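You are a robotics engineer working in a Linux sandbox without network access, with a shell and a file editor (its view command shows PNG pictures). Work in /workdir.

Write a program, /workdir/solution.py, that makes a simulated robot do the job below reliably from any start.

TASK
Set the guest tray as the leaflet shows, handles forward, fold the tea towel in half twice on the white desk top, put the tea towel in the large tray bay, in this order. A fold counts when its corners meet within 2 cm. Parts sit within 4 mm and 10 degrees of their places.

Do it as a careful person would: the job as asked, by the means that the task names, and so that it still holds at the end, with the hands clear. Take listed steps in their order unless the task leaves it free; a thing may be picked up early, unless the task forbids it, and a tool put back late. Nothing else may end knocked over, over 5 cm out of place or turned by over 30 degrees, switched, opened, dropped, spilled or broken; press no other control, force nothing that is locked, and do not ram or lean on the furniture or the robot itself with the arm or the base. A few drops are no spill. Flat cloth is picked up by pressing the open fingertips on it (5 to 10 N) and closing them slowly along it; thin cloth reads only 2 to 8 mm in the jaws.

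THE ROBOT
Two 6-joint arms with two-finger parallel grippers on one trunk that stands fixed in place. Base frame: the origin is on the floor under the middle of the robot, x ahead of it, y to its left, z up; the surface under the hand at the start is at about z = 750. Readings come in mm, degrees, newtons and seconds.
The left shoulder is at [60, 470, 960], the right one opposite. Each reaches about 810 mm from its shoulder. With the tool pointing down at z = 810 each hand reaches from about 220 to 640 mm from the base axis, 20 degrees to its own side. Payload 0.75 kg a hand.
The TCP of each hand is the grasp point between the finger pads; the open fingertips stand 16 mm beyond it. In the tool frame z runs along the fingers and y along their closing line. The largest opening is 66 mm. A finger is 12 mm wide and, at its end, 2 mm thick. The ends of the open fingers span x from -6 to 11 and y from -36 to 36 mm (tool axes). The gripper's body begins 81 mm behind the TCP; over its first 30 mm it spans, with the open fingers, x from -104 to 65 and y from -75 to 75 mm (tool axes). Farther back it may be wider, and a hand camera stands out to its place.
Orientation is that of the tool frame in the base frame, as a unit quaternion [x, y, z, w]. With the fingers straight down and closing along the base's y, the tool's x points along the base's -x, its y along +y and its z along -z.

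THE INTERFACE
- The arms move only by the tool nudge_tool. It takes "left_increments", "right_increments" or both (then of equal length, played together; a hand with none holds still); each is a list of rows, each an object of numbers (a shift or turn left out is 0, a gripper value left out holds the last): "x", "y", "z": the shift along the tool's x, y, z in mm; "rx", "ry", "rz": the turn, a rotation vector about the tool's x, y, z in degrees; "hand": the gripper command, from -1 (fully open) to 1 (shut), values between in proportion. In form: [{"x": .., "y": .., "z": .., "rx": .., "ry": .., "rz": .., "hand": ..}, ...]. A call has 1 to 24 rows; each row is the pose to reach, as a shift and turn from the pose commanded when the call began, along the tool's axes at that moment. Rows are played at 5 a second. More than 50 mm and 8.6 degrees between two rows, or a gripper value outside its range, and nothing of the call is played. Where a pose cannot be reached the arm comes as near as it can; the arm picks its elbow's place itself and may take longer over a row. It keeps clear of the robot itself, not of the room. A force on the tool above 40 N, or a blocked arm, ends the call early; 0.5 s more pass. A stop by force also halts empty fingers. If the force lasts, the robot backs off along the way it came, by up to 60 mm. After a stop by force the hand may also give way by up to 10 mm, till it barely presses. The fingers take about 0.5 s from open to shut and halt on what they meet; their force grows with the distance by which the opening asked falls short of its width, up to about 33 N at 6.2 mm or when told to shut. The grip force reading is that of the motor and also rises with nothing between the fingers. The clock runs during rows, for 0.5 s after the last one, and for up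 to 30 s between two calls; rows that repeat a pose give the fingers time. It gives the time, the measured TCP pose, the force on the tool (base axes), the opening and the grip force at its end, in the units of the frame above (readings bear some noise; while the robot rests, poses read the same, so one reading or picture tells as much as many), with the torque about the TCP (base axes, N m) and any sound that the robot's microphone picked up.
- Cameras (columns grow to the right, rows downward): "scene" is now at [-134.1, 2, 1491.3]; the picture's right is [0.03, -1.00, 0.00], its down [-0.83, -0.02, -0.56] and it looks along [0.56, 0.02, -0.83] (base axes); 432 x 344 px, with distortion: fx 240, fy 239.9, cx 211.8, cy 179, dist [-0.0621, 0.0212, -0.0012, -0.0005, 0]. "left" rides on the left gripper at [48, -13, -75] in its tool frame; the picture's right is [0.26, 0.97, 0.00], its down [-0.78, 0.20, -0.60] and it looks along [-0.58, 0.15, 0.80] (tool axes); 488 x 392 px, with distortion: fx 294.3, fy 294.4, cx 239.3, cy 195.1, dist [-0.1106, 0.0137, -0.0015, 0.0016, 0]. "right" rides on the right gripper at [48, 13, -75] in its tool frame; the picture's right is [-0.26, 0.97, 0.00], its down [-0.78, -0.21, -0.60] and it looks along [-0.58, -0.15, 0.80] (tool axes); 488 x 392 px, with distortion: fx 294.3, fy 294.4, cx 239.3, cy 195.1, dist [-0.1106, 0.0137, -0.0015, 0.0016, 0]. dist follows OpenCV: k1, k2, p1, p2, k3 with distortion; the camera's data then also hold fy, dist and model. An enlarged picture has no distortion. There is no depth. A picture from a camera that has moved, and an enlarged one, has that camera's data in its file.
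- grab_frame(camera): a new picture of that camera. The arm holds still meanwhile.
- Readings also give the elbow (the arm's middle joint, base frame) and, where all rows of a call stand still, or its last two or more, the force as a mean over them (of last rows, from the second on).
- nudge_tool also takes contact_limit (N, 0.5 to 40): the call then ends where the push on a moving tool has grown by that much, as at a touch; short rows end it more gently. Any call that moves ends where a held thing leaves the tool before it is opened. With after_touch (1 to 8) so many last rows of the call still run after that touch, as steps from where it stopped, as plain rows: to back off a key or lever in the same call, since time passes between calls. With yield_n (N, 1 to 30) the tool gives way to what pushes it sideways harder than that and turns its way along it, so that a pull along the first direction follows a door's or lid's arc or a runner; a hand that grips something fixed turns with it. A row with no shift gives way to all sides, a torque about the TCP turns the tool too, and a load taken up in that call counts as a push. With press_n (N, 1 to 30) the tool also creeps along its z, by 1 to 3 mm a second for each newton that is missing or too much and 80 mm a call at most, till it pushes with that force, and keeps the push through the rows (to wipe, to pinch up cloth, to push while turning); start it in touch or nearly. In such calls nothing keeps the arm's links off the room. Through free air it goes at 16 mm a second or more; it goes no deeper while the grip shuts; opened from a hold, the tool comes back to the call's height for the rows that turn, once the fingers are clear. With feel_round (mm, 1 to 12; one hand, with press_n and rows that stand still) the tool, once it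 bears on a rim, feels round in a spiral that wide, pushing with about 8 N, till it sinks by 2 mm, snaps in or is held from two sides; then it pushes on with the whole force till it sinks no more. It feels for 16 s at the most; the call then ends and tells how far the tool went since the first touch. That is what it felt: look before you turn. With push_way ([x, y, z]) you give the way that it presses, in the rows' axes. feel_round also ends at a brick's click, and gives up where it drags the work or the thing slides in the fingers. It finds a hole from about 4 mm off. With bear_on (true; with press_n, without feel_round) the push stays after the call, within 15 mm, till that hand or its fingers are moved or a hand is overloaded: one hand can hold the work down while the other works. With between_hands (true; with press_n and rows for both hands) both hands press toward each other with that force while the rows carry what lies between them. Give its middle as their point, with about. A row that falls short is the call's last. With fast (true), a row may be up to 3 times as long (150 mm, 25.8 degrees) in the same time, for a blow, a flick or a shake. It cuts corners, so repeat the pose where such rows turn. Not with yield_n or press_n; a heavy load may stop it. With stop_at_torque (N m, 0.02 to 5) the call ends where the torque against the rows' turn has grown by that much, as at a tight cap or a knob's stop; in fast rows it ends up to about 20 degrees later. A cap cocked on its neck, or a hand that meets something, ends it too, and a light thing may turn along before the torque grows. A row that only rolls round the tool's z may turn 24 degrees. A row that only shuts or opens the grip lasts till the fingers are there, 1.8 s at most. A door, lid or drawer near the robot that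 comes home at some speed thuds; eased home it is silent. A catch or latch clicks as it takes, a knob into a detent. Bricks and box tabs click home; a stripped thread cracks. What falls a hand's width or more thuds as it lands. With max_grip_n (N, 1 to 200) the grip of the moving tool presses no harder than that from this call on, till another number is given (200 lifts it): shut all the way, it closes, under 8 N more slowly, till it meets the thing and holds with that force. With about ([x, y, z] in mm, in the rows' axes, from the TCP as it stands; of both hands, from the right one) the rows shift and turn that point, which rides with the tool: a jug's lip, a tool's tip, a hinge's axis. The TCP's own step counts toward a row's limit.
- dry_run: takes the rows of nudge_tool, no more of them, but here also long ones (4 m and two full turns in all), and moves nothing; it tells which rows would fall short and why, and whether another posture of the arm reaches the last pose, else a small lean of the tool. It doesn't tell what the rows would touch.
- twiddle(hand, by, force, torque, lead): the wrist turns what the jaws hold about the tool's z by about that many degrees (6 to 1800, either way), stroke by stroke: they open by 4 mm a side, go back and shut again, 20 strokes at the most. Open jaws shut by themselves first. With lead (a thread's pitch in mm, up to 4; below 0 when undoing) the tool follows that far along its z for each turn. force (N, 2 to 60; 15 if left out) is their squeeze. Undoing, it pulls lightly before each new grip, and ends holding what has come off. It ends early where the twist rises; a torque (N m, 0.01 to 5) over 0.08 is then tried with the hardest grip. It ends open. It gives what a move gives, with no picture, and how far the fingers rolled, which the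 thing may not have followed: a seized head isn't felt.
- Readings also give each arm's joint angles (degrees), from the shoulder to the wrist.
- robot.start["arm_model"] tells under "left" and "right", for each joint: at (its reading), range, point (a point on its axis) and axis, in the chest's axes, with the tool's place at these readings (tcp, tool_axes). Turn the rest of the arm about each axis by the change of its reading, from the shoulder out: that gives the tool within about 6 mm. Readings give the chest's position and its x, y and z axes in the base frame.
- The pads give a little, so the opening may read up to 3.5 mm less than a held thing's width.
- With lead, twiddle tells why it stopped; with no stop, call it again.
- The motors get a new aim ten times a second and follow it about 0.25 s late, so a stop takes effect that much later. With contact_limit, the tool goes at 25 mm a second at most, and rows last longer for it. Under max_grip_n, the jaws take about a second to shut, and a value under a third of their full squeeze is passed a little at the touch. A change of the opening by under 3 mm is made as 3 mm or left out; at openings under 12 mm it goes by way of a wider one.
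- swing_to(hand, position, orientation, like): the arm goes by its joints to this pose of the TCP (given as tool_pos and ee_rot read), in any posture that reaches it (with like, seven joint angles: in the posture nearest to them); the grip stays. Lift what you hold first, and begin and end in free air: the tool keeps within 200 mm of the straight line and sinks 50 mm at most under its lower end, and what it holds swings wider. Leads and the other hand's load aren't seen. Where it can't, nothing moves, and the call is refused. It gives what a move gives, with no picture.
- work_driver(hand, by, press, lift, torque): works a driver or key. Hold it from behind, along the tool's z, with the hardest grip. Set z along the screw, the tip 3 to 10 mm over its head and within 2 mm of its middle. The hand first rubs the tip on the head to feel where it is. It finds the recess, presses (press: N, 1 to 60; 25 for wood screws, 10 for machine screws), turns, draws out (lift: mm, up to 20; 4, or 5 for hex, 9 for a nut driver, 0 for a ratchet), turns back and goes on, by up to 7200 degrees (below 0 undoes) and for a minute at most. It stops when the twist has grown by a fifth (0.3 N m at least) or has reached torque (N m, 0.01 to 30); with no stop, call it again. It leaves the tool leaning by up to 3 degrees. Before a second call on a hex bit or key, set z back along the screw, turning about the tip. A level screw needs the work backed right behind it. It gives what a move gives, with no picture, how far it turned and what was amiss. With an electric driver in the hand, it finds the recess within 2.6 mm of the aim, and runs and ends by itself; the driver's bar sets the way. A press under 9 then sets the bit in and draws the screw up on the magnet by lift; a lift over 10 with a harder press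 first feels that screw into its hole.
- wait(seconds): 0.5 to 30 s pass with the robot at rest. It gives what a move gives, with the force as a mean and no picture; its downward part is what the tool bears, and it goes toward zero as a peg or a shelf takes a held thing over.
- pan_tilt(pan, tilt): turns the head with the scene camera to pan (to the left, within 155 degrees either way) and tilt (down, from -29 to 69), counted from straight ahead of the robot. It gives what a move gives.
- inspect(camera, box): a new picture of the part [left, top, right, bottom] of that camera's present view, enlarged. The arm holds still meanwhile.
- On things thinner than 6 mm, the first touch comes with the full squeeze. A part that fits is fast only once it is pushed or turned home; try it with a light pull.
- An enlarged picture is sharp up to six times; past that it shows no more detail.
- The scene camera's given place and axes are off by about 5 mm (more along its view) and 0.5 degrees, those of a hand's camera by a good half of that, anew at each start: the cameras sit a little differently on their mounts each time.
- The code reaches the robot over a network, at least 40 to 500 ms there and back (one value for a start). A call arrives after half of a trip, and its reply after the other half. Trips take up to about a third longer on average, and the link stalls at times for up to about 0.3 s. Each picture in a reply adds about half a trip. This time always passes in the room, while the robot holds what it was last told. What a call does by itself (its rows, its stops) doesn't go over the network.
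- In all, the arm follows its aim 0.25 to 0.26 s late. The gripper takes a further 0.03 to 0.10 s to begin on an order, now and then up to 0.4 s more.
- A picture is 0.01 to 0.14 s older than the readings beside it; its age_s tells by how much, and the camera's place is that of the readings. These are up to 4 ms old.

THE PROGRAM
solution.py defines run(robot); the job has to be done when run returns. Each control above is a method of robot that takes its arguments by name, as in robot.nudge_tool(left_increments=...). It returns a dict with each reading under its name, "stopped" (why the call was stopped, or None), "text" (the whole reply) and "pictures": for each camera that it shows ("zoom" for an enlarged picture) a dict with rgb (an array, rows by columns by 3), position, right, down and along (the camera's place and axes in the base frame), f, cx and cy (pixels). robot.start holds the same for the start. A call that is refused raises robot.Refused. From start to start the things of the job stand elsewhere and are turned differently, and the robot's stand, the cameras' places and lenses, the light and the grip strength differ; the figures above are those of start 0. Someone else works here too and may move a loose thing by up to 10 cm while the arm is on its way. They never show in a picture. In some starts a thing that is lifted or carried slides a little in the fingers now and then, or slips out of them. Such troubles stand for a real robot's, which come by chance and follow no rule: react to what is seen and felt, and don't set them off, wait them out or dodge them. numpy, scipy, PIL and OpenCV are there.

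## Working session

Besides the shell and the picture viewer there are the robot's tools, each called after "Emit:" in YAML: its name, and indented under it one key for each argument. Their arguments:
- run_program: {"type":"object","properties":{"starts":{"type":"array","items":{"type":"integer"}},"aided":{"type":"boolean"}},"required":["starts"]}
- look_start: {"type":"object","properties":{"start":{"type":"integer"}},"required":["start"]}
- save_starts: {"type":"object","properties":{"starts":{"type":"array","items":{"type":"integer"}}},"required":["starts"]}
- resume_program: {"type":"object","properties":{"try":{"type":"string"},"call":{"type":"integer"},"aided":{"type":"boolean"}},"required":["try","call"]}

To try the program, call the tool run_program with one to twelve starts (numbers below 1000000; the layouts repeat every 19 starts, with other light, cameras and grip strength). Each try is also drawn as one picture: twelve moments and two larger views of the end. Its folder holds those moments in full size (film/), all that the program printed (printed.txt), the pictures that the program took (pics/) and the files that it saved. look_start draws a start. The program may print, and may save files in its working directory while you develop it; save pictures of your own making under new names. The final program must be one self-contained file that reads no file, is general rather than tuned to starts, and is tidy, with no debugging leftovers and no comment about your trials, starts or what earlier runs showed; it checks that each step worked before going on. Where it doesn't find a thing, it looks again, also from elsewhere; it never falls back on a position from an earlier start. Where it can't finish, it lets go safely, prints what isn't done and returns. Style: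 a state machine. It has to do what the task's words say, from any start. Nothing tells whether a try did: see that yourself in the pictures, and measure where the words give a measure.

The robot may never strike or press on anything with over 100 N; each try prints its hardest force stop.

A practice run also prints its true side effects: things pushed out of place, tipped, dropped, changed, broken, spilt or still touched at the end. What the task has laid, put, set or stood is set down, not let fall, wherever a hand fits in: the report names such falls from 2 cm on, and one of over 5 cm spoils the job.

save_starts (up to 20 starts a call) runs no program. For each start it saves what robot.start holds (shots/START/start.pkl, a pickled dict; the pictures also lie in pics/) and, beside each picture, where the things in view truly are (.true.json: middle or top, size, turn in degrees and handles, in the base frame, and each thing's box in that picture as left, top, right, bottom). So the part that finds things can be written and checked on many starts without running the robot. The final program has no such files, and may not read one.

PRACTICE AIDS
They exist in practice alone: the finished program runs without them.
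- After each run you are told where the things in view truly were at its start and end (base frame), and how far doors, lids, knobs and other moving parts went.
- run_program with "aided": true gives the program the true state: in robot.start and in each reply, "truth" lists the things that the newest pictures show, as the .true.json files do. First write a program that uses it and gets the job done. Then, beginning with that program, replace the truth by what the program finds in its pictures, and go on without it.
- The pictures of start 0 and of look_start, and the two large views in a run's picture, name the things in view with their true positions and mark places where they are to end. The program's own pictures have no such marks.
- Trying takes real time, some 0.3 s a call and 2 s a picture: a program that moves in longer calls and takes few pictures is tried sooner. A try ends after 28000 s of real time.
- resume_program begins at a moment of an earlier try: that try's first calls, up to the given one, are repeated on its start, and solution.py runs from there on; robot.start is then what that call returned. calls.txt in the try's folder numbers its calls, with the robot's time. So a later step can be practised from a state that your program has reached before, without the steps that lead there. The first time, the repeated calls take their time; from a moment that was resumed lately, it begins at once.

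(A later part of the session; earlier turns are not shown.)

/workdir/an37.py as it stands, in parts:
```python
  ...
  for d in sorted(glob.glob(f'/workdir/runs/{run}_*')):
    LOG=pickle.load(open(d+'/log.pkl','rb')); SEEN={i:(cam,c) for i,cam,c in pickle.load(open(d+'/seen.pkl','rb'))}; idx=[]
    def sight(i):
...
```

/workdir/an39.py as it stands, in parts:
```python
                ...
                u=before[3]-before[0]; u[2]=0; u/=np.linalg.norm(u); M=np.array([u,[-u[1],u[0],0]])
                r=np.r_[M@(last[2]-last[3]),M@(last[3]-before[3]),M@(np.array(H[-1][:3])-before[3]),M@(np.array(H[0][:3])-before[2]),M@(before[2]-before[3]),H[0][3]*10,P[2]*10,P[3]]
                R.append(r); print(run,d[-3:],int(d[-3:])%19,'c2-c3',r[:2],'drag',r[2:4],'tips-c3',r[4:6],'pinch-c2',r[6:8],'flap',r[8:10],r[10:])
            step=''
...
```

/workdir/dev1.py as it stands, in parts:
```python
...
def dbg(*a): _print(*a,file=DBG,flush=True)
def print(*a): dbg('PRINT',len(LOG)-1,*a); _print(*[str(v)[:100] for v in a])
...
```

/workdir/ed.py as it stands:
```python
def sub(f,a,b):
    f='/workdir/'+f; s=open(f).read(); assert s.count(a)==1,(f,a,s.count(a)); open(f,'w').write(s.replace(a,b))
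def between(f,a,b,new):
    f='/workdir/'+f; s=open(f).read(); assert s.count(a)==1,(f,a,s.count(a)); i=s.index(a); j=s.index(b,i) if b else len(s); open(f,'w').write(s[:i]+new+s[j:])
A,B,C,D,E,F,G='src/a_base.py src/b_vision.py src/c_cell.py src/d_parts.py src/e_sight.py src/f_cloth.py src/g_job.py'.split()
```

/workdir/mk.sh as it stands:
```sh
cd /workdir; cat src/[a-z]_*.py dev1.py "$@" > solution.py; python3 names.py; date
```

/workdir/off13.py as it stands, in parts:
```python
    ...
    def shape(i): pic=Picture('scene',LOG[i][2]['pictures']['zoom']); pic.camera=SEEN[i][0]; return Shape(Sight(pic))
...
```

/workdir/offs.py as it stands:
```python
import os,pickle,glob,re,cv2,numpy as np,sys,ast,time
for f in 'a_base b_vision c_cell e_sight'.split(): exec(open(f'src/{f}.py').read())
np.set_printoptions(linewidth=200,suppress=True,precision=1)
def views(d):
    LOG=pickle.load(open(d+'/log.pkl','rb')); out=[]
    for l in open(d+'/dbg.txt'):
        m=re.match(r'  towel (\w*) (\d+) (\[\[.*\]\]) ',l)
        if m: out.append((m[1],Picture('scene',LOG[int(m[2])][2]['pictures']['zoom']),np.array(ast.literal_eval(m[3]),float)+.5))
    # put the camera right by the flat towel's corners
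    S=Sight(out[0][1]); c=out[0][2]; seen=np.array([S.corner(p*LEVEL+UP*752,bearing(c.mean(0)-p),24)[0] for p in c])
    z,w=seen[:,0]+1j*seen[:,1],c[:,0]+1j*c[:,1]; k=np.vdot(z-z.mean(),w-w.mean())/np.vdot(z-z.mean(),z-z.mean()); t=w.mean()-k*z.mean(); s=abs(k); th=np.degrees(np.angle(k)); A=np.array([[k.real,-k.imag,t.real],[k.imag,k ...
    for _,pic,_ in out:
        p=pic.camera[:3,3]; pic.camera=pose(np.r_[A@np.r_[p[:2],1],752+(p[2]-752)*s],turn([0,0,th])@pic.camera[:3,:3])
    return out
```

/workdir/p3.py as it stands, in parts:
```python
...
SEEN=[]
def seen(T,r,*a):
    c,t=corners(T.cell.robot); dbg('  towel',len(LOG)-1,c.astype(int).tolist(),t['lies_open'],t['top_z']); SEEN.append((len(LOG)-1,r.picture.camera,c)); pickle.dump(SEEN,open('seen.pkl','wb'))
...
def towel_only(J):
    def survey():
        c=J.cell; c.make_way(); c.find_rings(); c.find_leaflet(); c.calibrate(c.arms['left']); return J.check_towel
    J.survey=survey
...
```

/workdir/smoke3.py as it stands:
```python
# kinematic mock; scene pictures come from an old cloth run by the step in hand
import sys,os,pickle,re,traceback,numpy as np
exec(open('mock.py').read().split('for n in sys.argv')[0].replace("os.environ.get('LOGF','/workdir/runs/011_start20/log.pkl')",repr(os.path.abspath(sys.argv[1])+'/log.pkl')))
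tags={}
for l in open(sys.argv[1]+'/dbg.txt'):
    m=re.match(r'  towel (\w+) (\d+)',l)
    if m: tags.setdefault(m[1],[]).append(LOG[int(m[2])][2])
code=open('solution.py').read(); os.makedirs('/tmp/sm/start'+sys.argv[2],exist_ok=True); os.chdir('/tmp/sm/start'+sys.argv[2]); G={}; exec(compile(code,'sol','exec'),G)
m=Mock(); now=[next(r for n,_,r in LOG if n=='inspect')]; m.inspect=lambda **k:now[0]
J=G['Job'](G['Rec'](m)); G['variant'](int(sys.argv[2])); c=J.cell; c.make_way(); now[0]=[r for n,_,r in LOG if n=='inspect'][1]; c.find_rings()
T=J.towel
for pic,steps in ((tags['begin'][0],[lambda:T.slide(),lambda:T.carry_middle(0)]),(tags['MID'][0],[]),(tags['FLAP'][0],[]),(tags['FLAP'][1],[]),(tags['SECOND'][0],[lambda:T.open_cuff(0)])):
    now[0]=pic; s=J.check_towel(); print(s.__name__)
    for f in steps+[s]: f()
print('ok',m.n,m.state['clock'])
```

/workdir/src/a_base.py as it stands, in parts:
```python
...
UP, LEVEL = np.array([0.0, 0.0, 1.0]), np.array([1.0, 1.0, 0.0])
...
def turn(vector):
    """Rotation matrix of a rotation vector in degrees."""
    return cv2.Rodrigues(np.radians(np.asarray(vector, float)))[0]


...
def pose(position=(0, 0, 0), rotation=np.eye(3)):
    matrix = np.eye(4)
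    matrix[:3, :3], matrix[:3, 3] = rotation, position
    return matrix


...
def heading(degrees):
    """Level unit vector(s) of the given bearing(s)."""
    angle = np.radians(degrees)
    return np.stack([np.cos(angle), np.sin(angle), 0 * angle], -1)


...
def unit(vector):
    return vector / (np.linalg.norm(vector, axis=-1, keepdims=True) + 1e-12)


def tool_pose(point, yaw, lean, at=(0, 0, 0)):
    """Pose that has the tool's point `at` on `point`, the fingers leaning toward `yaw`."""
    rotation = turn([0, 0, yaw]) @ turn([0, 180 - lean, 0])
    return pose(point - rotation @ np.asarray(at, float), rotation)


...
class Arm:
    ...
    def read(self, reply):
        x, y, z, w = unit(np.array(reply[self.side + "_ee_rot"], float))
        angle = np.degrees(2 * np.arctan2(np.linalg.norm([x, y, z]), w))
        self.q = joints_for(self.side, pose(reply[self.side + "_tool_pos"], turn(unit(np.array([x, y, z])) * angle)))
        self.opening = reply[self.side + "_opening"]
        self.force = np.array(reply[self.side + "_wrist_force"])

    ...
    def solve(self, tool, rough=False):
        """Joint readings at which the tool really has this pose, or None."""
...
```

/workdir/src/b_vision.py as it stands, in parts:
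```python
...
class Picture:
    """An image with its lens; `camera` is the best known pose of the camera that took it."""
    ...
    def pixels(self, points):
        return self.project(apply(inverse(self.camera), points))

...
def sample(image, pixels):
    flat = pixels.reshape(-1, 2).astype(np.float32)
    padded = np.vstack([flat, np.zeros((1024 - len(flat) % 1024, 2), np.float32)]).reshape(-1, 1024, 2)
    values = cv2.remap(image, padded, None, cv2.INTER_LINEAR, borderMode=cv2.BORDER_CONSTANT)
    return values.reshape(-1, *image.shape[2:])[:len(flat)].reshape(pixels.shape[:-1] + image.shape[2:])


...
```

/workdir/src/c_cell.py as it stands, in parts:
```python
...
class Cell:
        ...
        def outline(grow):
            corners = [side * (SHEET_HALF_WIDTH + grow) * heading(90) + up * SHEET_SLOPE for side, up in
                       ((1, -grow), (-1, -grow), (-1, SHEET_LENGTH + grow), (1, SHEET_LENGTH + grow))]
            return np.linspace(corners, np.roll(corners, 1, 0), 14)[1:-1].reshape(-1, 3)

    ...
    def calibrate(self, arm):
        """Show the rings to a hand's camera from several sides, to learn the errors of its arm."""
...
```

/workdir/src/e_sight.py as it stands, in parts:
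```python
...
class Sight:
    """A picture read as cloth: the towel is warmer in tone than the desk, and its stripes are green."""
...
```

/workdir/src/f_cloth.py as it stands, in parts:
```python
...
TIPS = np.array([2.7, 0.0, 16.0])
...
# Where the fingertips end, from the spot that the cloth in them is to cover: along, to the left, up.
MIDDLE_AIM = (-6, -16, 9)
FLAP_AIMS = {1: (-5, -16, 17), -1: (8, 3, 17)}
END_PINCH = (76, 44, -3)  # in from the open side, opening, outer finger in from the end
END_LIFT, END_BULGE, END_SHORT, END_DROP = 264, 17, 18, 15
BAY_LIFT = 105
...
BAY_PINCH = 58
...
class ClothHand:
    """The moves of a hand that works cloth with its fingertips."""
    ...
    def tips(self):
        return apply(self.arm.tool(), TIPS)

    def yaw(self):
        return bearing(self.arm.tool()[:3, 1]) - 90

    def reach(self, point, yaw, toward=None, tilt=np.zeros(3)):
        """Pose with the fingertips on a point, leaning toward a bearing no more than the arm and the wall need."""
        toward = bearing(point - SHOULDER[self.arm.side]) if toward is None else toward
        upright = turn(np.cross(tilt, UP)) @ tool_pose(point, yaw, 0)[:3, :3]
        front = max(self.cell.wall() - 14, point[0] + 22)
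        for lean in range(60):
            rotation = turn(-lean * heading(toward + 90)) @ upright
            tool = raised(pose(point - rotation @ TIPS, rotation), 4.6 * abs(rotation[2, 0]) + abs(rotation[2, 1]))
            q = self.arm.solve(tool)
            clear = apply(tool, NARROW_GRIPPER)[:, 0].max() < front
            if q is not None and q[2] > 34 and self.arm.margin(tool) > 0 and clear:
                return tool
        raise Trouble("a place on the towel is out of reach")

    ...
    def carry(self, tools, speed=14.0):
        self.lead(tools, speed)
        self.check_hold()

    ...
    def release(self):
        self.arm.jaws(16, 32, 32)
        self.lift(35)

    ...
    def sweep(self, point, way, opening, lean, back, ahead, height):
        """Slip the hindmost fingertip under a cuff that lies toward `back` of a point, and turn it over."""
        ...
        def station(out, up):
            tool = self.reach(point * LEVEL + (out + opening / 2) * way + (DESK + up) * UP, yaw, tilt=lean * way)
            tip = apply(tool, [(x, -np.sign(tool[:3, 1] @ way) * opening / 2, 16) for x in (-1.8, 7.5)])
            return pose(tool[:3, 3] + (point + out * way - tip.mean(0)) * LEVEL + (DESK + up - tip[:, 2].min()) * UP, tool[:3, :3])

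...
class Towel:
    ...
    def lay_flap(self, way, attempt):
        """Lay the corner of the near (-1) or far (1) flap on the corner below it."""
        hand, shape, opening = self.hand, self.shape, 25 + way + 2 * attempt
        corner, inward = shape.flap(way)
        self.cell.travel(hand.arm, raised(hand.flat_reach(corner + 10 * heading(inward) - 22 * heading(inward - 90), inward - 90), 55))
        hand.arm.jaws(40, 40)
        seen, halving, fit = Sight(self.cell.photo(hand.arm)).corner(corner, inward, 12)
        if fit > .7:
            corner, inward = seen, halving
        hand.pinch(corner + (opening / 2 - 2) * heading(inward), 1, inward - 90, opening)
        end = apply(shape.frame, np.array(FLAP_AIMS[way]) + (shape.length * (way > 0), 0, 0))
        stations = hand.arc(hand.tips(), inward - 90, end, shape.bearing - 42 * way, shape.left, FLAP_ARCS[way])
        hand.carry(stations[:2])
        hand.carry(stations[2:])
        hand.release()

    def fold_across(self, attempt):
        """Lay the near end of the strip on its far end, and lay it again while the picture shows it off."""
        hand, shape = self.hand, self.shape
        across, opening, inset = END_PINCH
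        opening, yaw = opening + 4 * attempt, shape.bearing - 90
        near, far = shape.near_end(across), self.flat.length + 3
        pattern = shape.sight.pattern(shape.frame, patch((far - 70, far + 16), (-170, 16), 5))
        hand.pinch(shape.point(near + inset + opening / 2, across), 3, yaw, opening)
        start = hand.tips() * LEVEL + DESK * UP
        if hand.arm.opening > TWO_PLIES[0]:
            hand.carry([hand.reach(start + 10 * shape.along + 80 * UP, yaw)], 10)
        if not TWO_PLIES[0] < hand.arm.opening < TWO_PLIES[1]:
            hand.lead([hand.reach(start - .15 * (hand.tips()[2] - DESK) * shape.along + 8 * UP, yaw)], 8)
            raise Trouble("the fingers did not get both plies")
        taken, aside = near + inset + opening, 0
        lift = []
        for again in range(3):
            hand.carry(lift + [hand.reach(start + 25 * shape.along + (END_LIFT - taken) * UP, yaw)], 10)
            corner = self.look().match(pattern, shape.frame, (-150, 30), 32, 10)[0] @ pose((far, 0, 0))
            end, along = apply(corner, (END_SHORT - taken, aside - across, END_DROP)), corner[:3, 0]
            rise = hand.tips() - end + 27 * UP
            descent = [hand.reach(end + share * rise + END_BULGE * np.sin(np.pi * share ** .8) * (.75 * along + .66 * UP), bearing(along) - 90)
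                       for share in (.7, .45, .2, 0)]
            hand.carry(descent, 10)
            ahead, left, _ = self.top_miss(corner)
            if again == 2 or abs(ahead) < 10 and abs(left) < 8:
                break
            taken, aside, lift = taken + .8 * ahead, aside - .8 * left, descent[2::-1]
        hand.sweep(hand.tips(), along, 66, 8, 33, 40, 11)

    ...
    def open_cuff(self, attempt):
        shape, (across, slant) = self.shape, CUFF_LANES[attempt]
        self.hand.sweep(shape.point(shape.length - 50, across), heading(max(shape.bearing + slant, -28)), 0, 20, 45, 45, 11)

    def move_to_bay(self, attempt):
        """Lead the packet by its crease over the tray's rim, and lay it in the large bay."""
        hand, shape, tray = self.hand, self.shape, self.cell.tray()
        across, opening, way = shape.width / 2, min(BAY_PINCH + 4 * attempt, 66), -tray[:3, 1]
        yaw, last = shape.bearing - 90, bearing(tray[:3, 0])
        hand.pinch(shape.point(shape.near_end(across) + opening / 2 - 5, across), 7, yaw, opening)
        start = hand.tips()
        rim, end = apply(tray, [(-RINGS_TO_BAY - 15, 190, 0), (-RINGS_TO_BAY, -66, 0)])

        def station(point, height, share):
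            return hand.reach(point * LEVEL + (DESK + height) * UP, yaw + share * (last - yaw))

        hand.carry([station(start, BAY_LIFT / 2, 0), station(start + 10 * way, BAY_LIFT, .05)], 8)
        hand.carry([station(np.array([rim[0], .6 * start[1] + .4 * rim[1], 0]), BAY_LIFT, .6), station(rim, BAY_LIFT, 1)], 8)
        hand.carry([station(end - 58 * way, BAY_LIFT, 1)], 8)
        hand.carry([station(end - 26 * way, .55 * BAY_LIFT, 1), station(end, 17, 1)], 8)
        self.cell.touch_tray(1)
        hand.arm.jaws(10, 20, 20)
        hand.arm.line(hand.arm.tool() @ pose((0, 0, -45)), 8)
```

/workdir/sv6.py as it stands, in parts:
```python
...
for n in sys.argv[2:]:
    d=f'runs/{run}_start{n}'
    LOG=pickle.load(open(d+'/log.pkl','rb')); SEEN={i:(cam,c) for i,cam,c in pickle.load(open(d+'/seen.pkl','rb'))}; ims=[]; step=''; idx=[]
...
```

View /workdir/v/a.png

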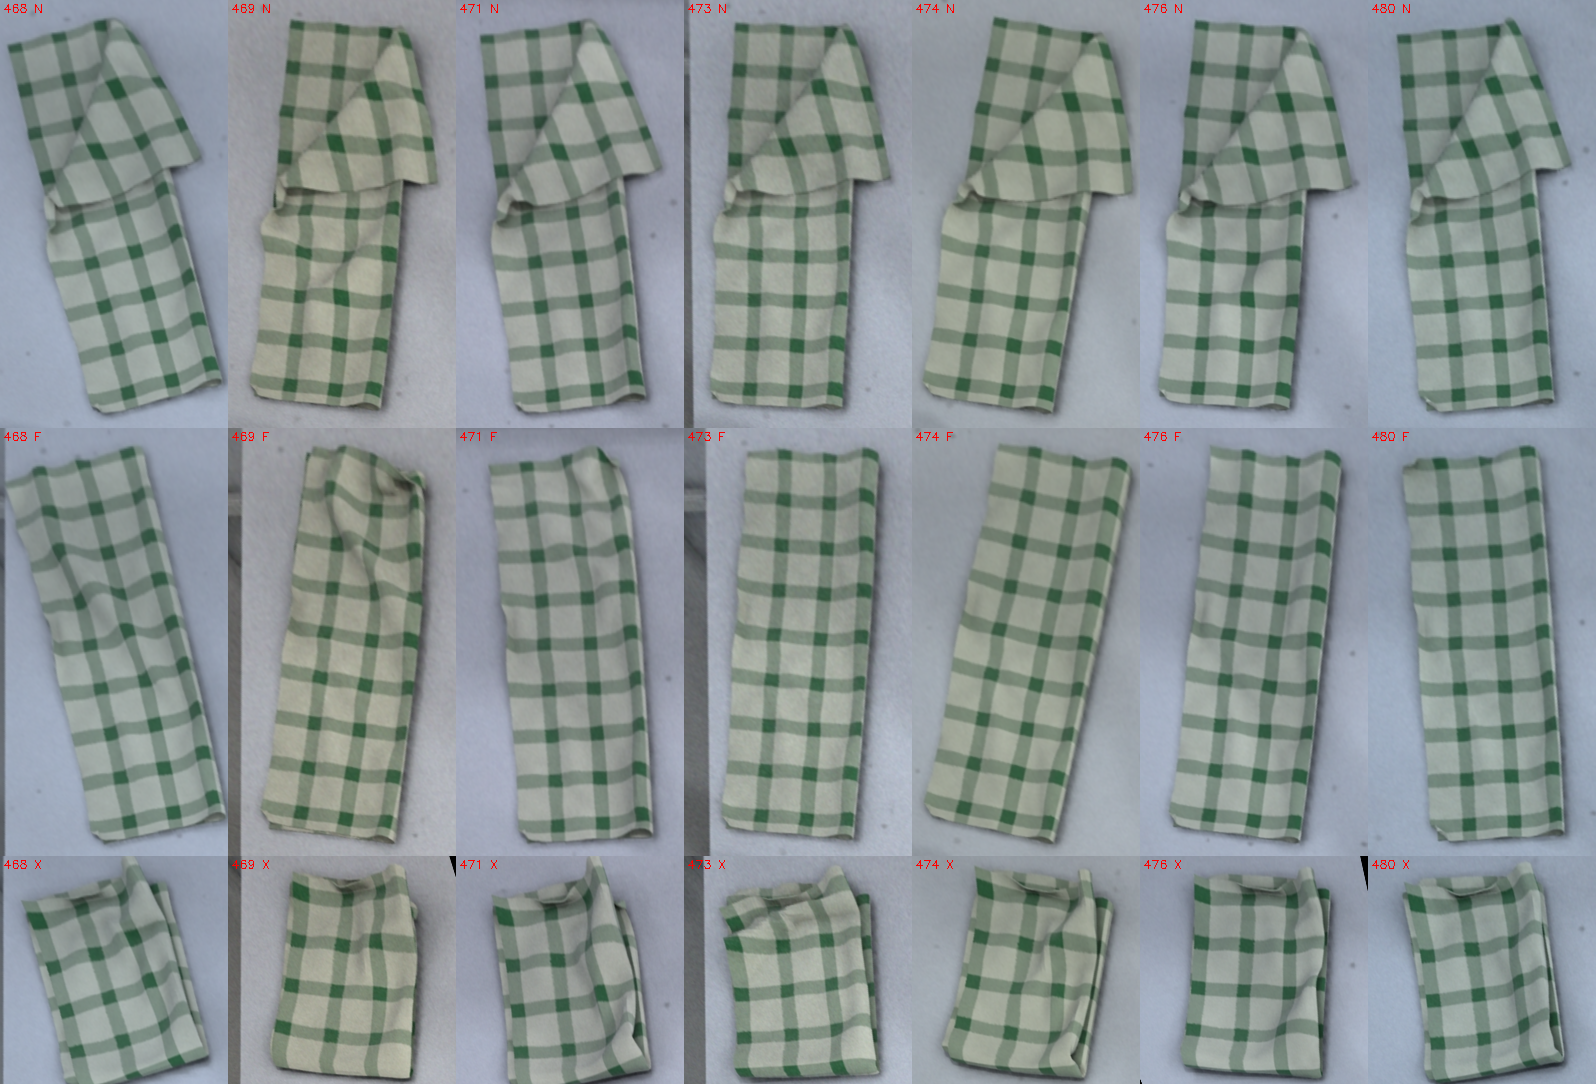

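```bash
cd /workdir && cat > sv7.py <<'EOF'
# sv7.py STEP corner run:start ... : close view of a corner after a step
exec(open('offs.py').read())
ims=[]; S=.4; H=100
for a in sys.argv[3:]:
    run,n=a.split(':'); d=f'runs/{run}_start{n}'
    LOG=pickle.load(open(d+'/log.pkl','rb')); SEEN={i:(cam,c) for i,cam,c in pickle.load(open(d+'/seen.pkl','rb'))}; L={}; step=''
    for l in open(d+'/dbg.txt'):
        if l.startswith('STEP'): w=l.split(); step=dict(slide='sl',carry_middle='M',lay_flap='F' if w[2:3]==['1'] else 'N',fold_across='X',open_cuff='C',move_to_bay='B').get(w[1],w[1])
        if l.startswith('SURVEY'): L[step]=int(l.split()[1])
    col=[]
    for st in sys.argv[1].split(','):
        i=L[st]; pic=Picture('scene',LOG[i][2]['pictures']['zoom']); pic.camera,c=SEEN[i]; k=int(sys.argv[2])
        o=Sight(pic).outline(); m=o[np.argmin(np.linalg.norm(o-c[k],axis=1))]; m=m+20*unit(o.mean(0)-m)
        s,t=np.meshgrid(np.arange(H/2,-H/2,-S),np.arange(H/2,-H/2,-S),indexing='ij'); pts=m+s[...,None]*[1,0,0]+t[...,None]*[0,1,0]; pts[...,2]=756
        rgb=sample(pic.rgb,pic.pixels(pts)); im=np.clip(rgb*150/np.median(rgb),0,255).astype(np.uint8)[:,:,::-1].copy(); cv2.putText(im,f'{n} {st}',(3,12),0,.4,(0,0,255),1)
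        for j,p in enumerate(c):
            e=pic.camera[:3,3]; z=p[2]; p=e+(p-e)*(756-e[2])/(p[2]-e[2]); q=(int((H/2-(p-m)[1])/S),int((H/2-(p-m)[0])/S)); cv2.circle(im,q,2,[(0,0,255),(255,0,0),(0,160,255),(255,0,255)][j],-1); cv2.putText(im,'%d'%(z-750),(q[0]+4,q[1]),0,.35,(0,0,0),1)
        col.append(im)
    ims.append(np.vstack(col))
cv2.imwrite('v/a.png',np.hstack(ims))
EOF
python3 sv7.py F 3 038:480 036:443 037:461 037:462 038:471 038:468 038:476
```

```text
(no output)
```

View /workdir/v/a.png

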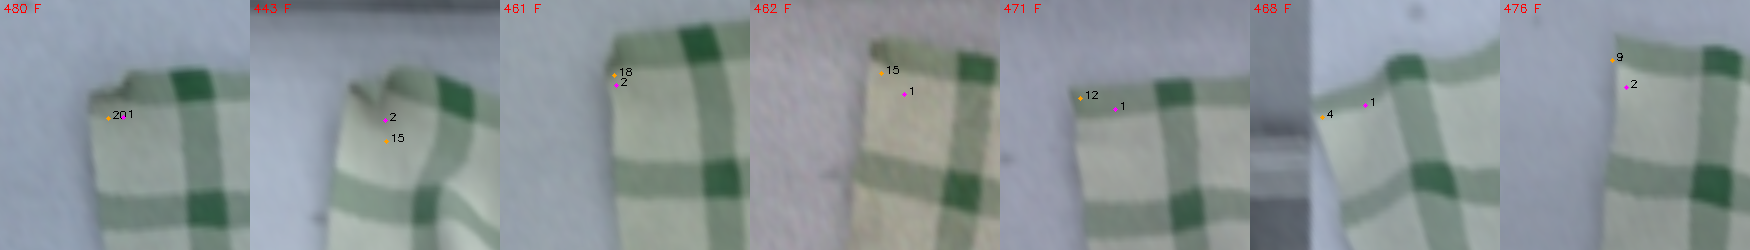

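```bash
cd /workdir && python3 sv7.py F,X,B 0 038:480 038:470 038:473 038:474 038:471 038:468 038:476
```

```text
(no output)
```

View /workdir/v/a.png

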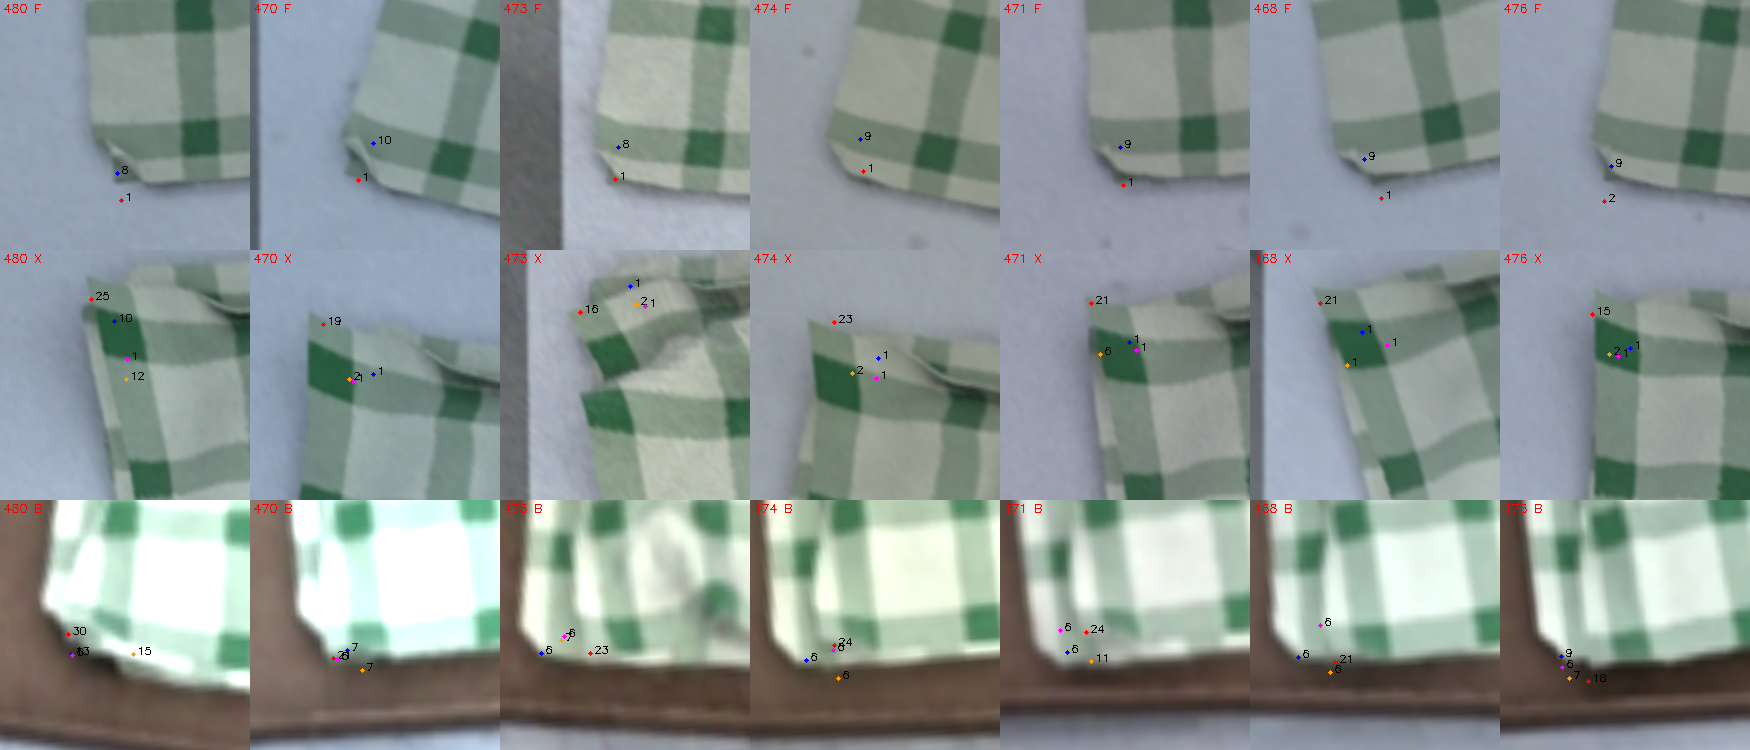

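```bash
cd /workdir && python3 - <<'EOF'
s=open('an39.py').read()
s=s.replace("r=np.r_[M@(last[2]-last[3])","off=(far-before[3])*[1,1,0]; r=np.r_[M@(last[2]-last[3])").replace("M@(np.array(H[-1][:3])-before[3]),M@(np.array(H[0][:3])-before[2])","M@(last[2]-before[3]),M@(np.array(H[0][:3])-before[2]-off)").replace("'tips-c3'","'c2-old c3'").replace("P[2]*10,P[3]]","last[2][2]-750,M@(np.array(H[-1][:3])-far)]")
open('an39.py','w').write(s)
EOF
python3 an39.py 036 037 038
```

```text
036 437 0 c2-c3 [ 1. -8.] drag [5. 3.] c2-old c3 [ 6. -5.] pinch-c2 [ 7. 13.] flap [-148. -186.] [ 20.  12.  -5. -18.]
036 438 1 c2-c3 [ 2. -1.] drag [5. 1.] c2-old c3 [7. 1.] pinch-c2 [ 8. 12.] flap [-156. -182.] [ 18.   3.  -8. -16.]
036 439 2 c2-c3 [2. 1.] drag [2. 0.] c2-old c3 [4. 1.] pinch-c2 [10. 12.] flap [-150. -184.] [ 17.   3. -11. -16.]
036 440 3 c2-c3 [ 1. -1.] drag [10.  4.] c2-old c3 [12.  3.] pinch-c2 [6. 8.] flap [-157. -184.] [ 18.   4.  -1. -17.]
036 441 4 c2-c3 [-6. -0.] drag [5. 2.] c2-old c3 [-1.  2.] pinch-c2 [7. 6.] flap [-155. -183.] [ 18.  13.  -8. -18.]
036 443 6 c2-c3 [-21. -13.] drag [10.  2.] c2-old c3 [-11. -11.] pinch-c2 [6. 6.] flap [-165. -185.] [ 18.  15.  -4. -17.]
036 444 7 c2-c3 [ 4. -5.] drag [3. 2.] c2-old c3 [ 7. -3.] pinch-c2 [ 7. 11.] flap [-164. -190.] [ 20.   7.  -6. -17.]
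036 446 9 c2-c3 [-3. -9.] drag [7. 5.] c2-old c3 [ 4. -4.] pinch-c2 [ 8. 13.] flap [-151. -185.] [ 23.  14.  -5. -16.]
036 448 11 c2-c3 [-1.  8.] drag [ 6. -7.] c2-old c3 [5. 2.] pinch-c2 [9. 8.] flap [-164. -185.] [ 19.   5.  -6. -18.]
036 449 12 c2-c3 [0. 0.] drag [7. 3.] c2-old c3 [7. 3.] pinch-c2 [10. 10.] flap [-150. -187.] [ 16.   5.  -3. -14.]
036 451 14 c2-c3 [-6. -8.] drag [ 3. -1.] c2-old c3 [-3. -9.] pinch-c2 [12. 11.] flap [-157. -186.] [ 22.  17.  -8. -18.]
036 455 18 c2-c3 [ 1. -1.] drag [ 3. -0.] c2-old c3 [ 4. -1.] pinch-c2 [ 9. 12.] flap [-156. -185.] [ 21.   3.  -8. -15.]
037 456 0 c2-c3 [ 2. -2.] drag [3. 1.] c2-old c3 [ 5. -1.] pinch-c2 [ 9. 10.] flap [-149. -189.] [ 18.   3.  -6. -18.]
037 457 1 c2-c3 [ 3. -2.] drag [6. 3.] c2-old c3 [9. 2.] pinch-c2 [9. 7.] flap [-152. -181.] [ 18.   3.  -5. -17.]
037 458 2 c2-c3 [ 2. -3.] drag [4. 3.] c2-old c3 [6. 0.] pinch-c2 [13.  8.] flap [-159. -188.] [ 20.   6.  -4. -16.]
037 459 3 c2-c3 [1. 0.] drag [ 1. -2.] c2-old c3 [ 2. -1.] pinch-c2 [6. 7.] flap [-156. -182.] [ 19.   5.  -7. -20.]
037 460 4 c2-c3 [-6. -8.] drag [3. 2.] c2-old c3 [-4. -6.] pinch-c2 [ 8. 11.] flap [-158. -183.] [ 19.  15.  -8. -17.]
037 461 5 c2-c3 [-15.  -9.] drag [ 6. -2.] c2-old c3 [ -9. -11.] pinch-c2 [10. 14.] flap [-164. -188.] [ 50.  18.  -7. -15.]
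037 462 6 c2-c3 [-8. -1.] drag [ 5. -1.] c2-old c3 [-3. -2.] pinch-c2 [9. 5.] flap [-156. -182.] [ 18.  15.  -7. -17.]
037 463 7 c2-c3 [2. 2.] drag [ 3. -1.] c2-old c3 [4. 0.] pinch-c2 [ 9. 10.] flap [-158. -182.] [ 18.   4.  -8. -16.]
037 464 8 c2-c3 [4. 6.] drag [ 4. -5.] c2-old c3 [8. 1.] pinch-c2 [12. 10.] flap [-174. -172.] [ 19.   3.  -8. -14.]
037 465 9 c2-c3 [-6.  0.] drag [4. 2.] c2-old c3 [-2.  2.] pinch-c2 [10. 11.] flap [-163. -187.] [ 20.  14.  -9. -12.]
037 466 10 c2-c3 [2. 2.] drag [ 4. -2.] c2-old c3 [ 6. -0.] pinch-c2 [ 8. 12.] flap [-164. -182.] [ 18.   8.  -8. -11.]
037 467 11 c2-c3 [1. 1.] drag [ 5. -3.] c2-old c3 [ 6. -2.] pinch-c2 [ 9. 16.] flap [-164. -189.] [ 19.   3.  -8. -13.]
038 468 12 c2-c3 [-4. 16.] drag [ 6. -4.] c2-old c3 [ 2. 13.] pinch-c2 [7. 9.] flap [-169. -178.] [ 20.   4.  -6. -13.]
038 469 13 c2-c3 [  4. -10.] drag [9. 4.] c2-old c3 [13. -6.] pinch-c2 [ 6. 12.] flap [-168. -176.] [ 24.   5.  -6. -12.]
038 470 14 c2-c3 [ 2. -0.] drag [5. 1.] c2-old c3 [7. 1.] pinch-c2 [ 8. 10.] flap [-154. -185.] [ 16.   3.  -8. -18.]
038 471 15 c2-c3 [-8.  7.] drag [11. -6.] c2-old c3 [3. 1.] pinch-c2 [7. 8.] flap [-163. -185.] [ 19.  12.  -6. -14.]
038 472 16 c2-c3 [-0.  4.] drag [4. 0.] c2-old c3 [4. 4.] pinch-c2 [ 7. 11.] flap [-157. -185.] [ 19.   4.  -8. -13.]
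038 473 17 c2-c3 [1. 2.] drag [7. 2.] c2-old c3 [8. 4.] pinch-c2 [ 7. 10.] flap [-158. -181.] [ 20.   2.  -7. -15.]
038 474 18 c2-c3 [1. 8.] drag [ 7. -4.] c2-old c3 [8. 5.] pinch-c2 [4. 4.] flap [-160. -184.] [ 17.   3.  -8. -17.]
038 476 1 c2-c3 [3. 1.] drag [ 4. -2.] c2-old c3 [ 7. -0.] pinch-c2 [ 6. 12.] flap [-163. -190.] [ 18.   9.  -7. -14.]
038 480 5 c2-c3 [-21.  -5.] drag [10.  0.] c2-old c3 [-11.  -5.] pinch-c2 [ 7. 12.] flap [-156. -181.] [ 15.  20.  -5. -14.]
[  -2.1   -0.8    5.4    0.     3.3   -0.8    8.2   10.1 -158.8 -184.1   19.8    7.9   -6.6  -15.6]
[6.5 5.9 2.5 2.9 5.8 4.7 1.9 2.6 6.1 3.8 5.6 5.4 1.9 2.1]
[[ 1.    0.34 -0.46  0.08  0.93  0.48  0.05  0.11  0.08  0.05 -0.26 -0.81 -0.15  0.01]
 [ 0.34  1.   -0.05 -0.63  0.36  0.88 -0.05 -0.27 -0.27  0.23 -0.31 -0.54 -0.19  0.2 ]]
```

```bash
cd /workdir && grep -n "SURVEY\|STEP\|PRINT" runs/038_start473/dbg.txt | tail -12 | cut -c1-170; cat > t1.py <<'EOF'
exec(open('offs.py').read()); exec(open('src/f_cloth.py').read())
class A(Arm):
    def __init__(s): s.side='left'; s.errors=lambda:np.zeros(16)
class C:
    def wall(s): return 810
h=ClothHand(C(),A())
for p in ((520,550),(600,550),(600,480),(450,580),(700,560)):
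  for b in (-26,0,8,20,30):
    try: t=h.reach(np.array([*p,765.]),b-90,tilt=20*heading(b)); print(p,b,h.arm.solve(t))
    except Trouble as e:
        t=turn(np.cross(20*heading(b),UP))@tool_pose(np.array([*p,765.]),b-90,0)[:3,:3]; print(p,b,'FAIL',h.arm.solve(pose(np.array([*p,765.])-t@TIPS,t)))
EOF
python3 t1.py
```

```text
411:SURVEY 453 [[538, 605, 766], [562, 597, 751], [554, 594, 752], [554, 591, 751]] 195x167/1.01 at [365.  603.5] 5
415:STEP open_cuff 1
417:PRINT 455 open_cuff: a place on the towel is out of reach
421:SURVEY 460 [[538, 605, 766], [562, 597, 751], [554, 594, 752], [554, 591, 751]] 192x167/1.02 at [367.  605.5] 5
425:STEP open_cuff 2
427:PRINT 462 open_cuff: a place on the towel is out of reach
431:SURVEY 467 [[538, 605, 766], [562, 597, 751], [554, 594, 752], [554, 591, 751]] 195x167/1.01 at [365. 603.] 5
436:STEP move_to_bay 0
450:SURVEY 486 [[274, 121, 773], [283, 143, 756], [288, 135, 757], [290, 134, 756]] BAY
453:PRINT 487 All done.
464:PRINT 488 gap 24
465:PRINT 488 real 1562 cpu 62
(520, 550) -26 [ 15.6  30.6 106.6 -26.8  30.3 153.4]
(520, 550) 0 [ 11.3  28.8 110.1 -10.4  21.7 110.4]
(520, 550) 8 [  9.8  28.7 110.3  -1.7  21.   93.3]
(520, 550) 20 [  7.6  29.  109.8  11.3  22.   67.8]
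(520, 550) 30 [  5.9  29.6 108.7  19.6  24.7  49.2]
(600, 550) -26 [ 13.1  41.5  84.8 -19.8  39.7 142.8]
(600, 550) 0 [  9.4  39.5  88.7  -6.   32.2 104. ]
(600, 550) 8 [ 8.2 39.5 88.8 -0.1 31.7 90.2]
(600, 550) 20 [ 6.3 39.8 88.1  8.6 32.9 69.9]
(600, 550) 30 [ 4.9 40.6 86.6 14.5 35.4 54.3]
(600, 480) -26 [  4.8  39.8  88.2 -17.4  35.9 133.5]
(600, 480) 0 [ 0.9 38.6 90.6 -0.6 30.8 91.4]
(600, 480) 8 [-0.4 38.8 90.2  5.5 31.3 77.4]
(600, 480) 20 [-2.2 39.4 88.9 13.4 33.8 57.9]
(600, 480) 30 [-3.5 40.4 86.9 18.2 37.2 43.4]
(450, 580) -26 [  24.1   22.3  126.5  -59.2   19.1 -164.3]
(450, 580) 0 [ 18.7  21.7 124.3 -23.2  16.2 130. ]
(450, 580) 8 [ 17.   21.5 124.8 -12.5  14.3 110.6]
(450, 580) 20 FAIL [ 14.3  21.6 124.8   8.1  13.9  76.9]
(450, 580) 30 [ 12.2  21.9 124.1  22.1  16.1  51.9]
(700, 560) -26 [ 11.8  63.1  41.4 -14.   60.3 133.2]
(700, 560) 0 [  8.8  59.2  49.1  -3.8  51.9 100.6]
(700, 560) 8 [ 7.7 59.1 49.3  0.1 51.5 89.7]
(700, 560) 20 [ 6.2 59.8 47.9  5.9 52.9 73.5]
(700, 560) 30 [ 5.  61.3 45.  10.  55.9 60.7]
```

```bash
cd /workdir && cat > e44.py <<'EOF'
from ed import *
sub(F,"        for lean in range(60):","        for lean in sorted(range(-20, 60), key=abs):")
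sub(F,"MIDDLE_AIM = (-6, -16, 9)","MIDDLE_AIM = (-6, -16, 7)")
sub(F,"FLAP_AIMS = {1: (-5, -16, 17), -1: (8, 3, 17)}","FLAP_AIMS = {1: (-5, -16, 15), -1: (10, 7, 15)}\nBRUSH = 9")
sub(F,"264, 17, 18, 15","262, 17, 18, 13")
sub(F,"""        hand.carry(stations[:2])
        hand.carry(stations[2:])
        hand.release()
""","""        hand.carry(stations[:2])
        hand.carry(stations[2:])
        if way > 0:
            outward = heading(hand.yaw() + 90)
            hand.sweep(hand.tips() + 14 * outward, outward, 32, 0, 30, 10, BRUSH)
        else:
            hand.release()
""")
sub(F,"opening, yaw = opening + 4 * attempt, shape.bearing - 90","opening, yaw = opening + (0, -2, 4, 8)[attempt], shape.bearing - 90")
sub(F,"along, 66, 8, 33, 40, 11)","along, 66, 8, 33, 40, 9)")
sub(F,"0, 20, 45, 45, 11)","0, 20, 45, 45, 9)")
sub(F,"station(end, 17, 1)","station(end, 16, 1)")
sub('p3.py',"c.calibrate(c.arms['left']); return","c.calibrate(c.arms['left']); c.world.x[c.world.arm['left'][12]]-=1.9; return")
EOF
python3 e44.py; cat > p4.py <<'EOF'
STARTS=[494+k for k in (4,5,6,9,12,14,15,17,18,1,7,13)]
def variant(n):
    global BRUSH,BAY_PINCH
    k=STARTS.index(n); BRUSH=(8,10.5)[k%2]
    dbg('VARIANT',BRUSH)
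EOF
sh mk.sh p3.py p4.py && OMP_NUM_THREADS=1 python3 smoke3.py runs/022_start207 498; python3 -c "print([494+k for k in (4,5,6,9,12,14,15,17,18,1,7,13)])"
```

```text
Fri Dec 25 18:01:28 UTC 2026
carry_middle
lay_near_flap
lay_near_flap
fold_across
move_to_bay
ok 93 266.89999999999435
[498, 499, 500, 503, 506, 508, 509, 511, 512, 495, 501, 507]
```

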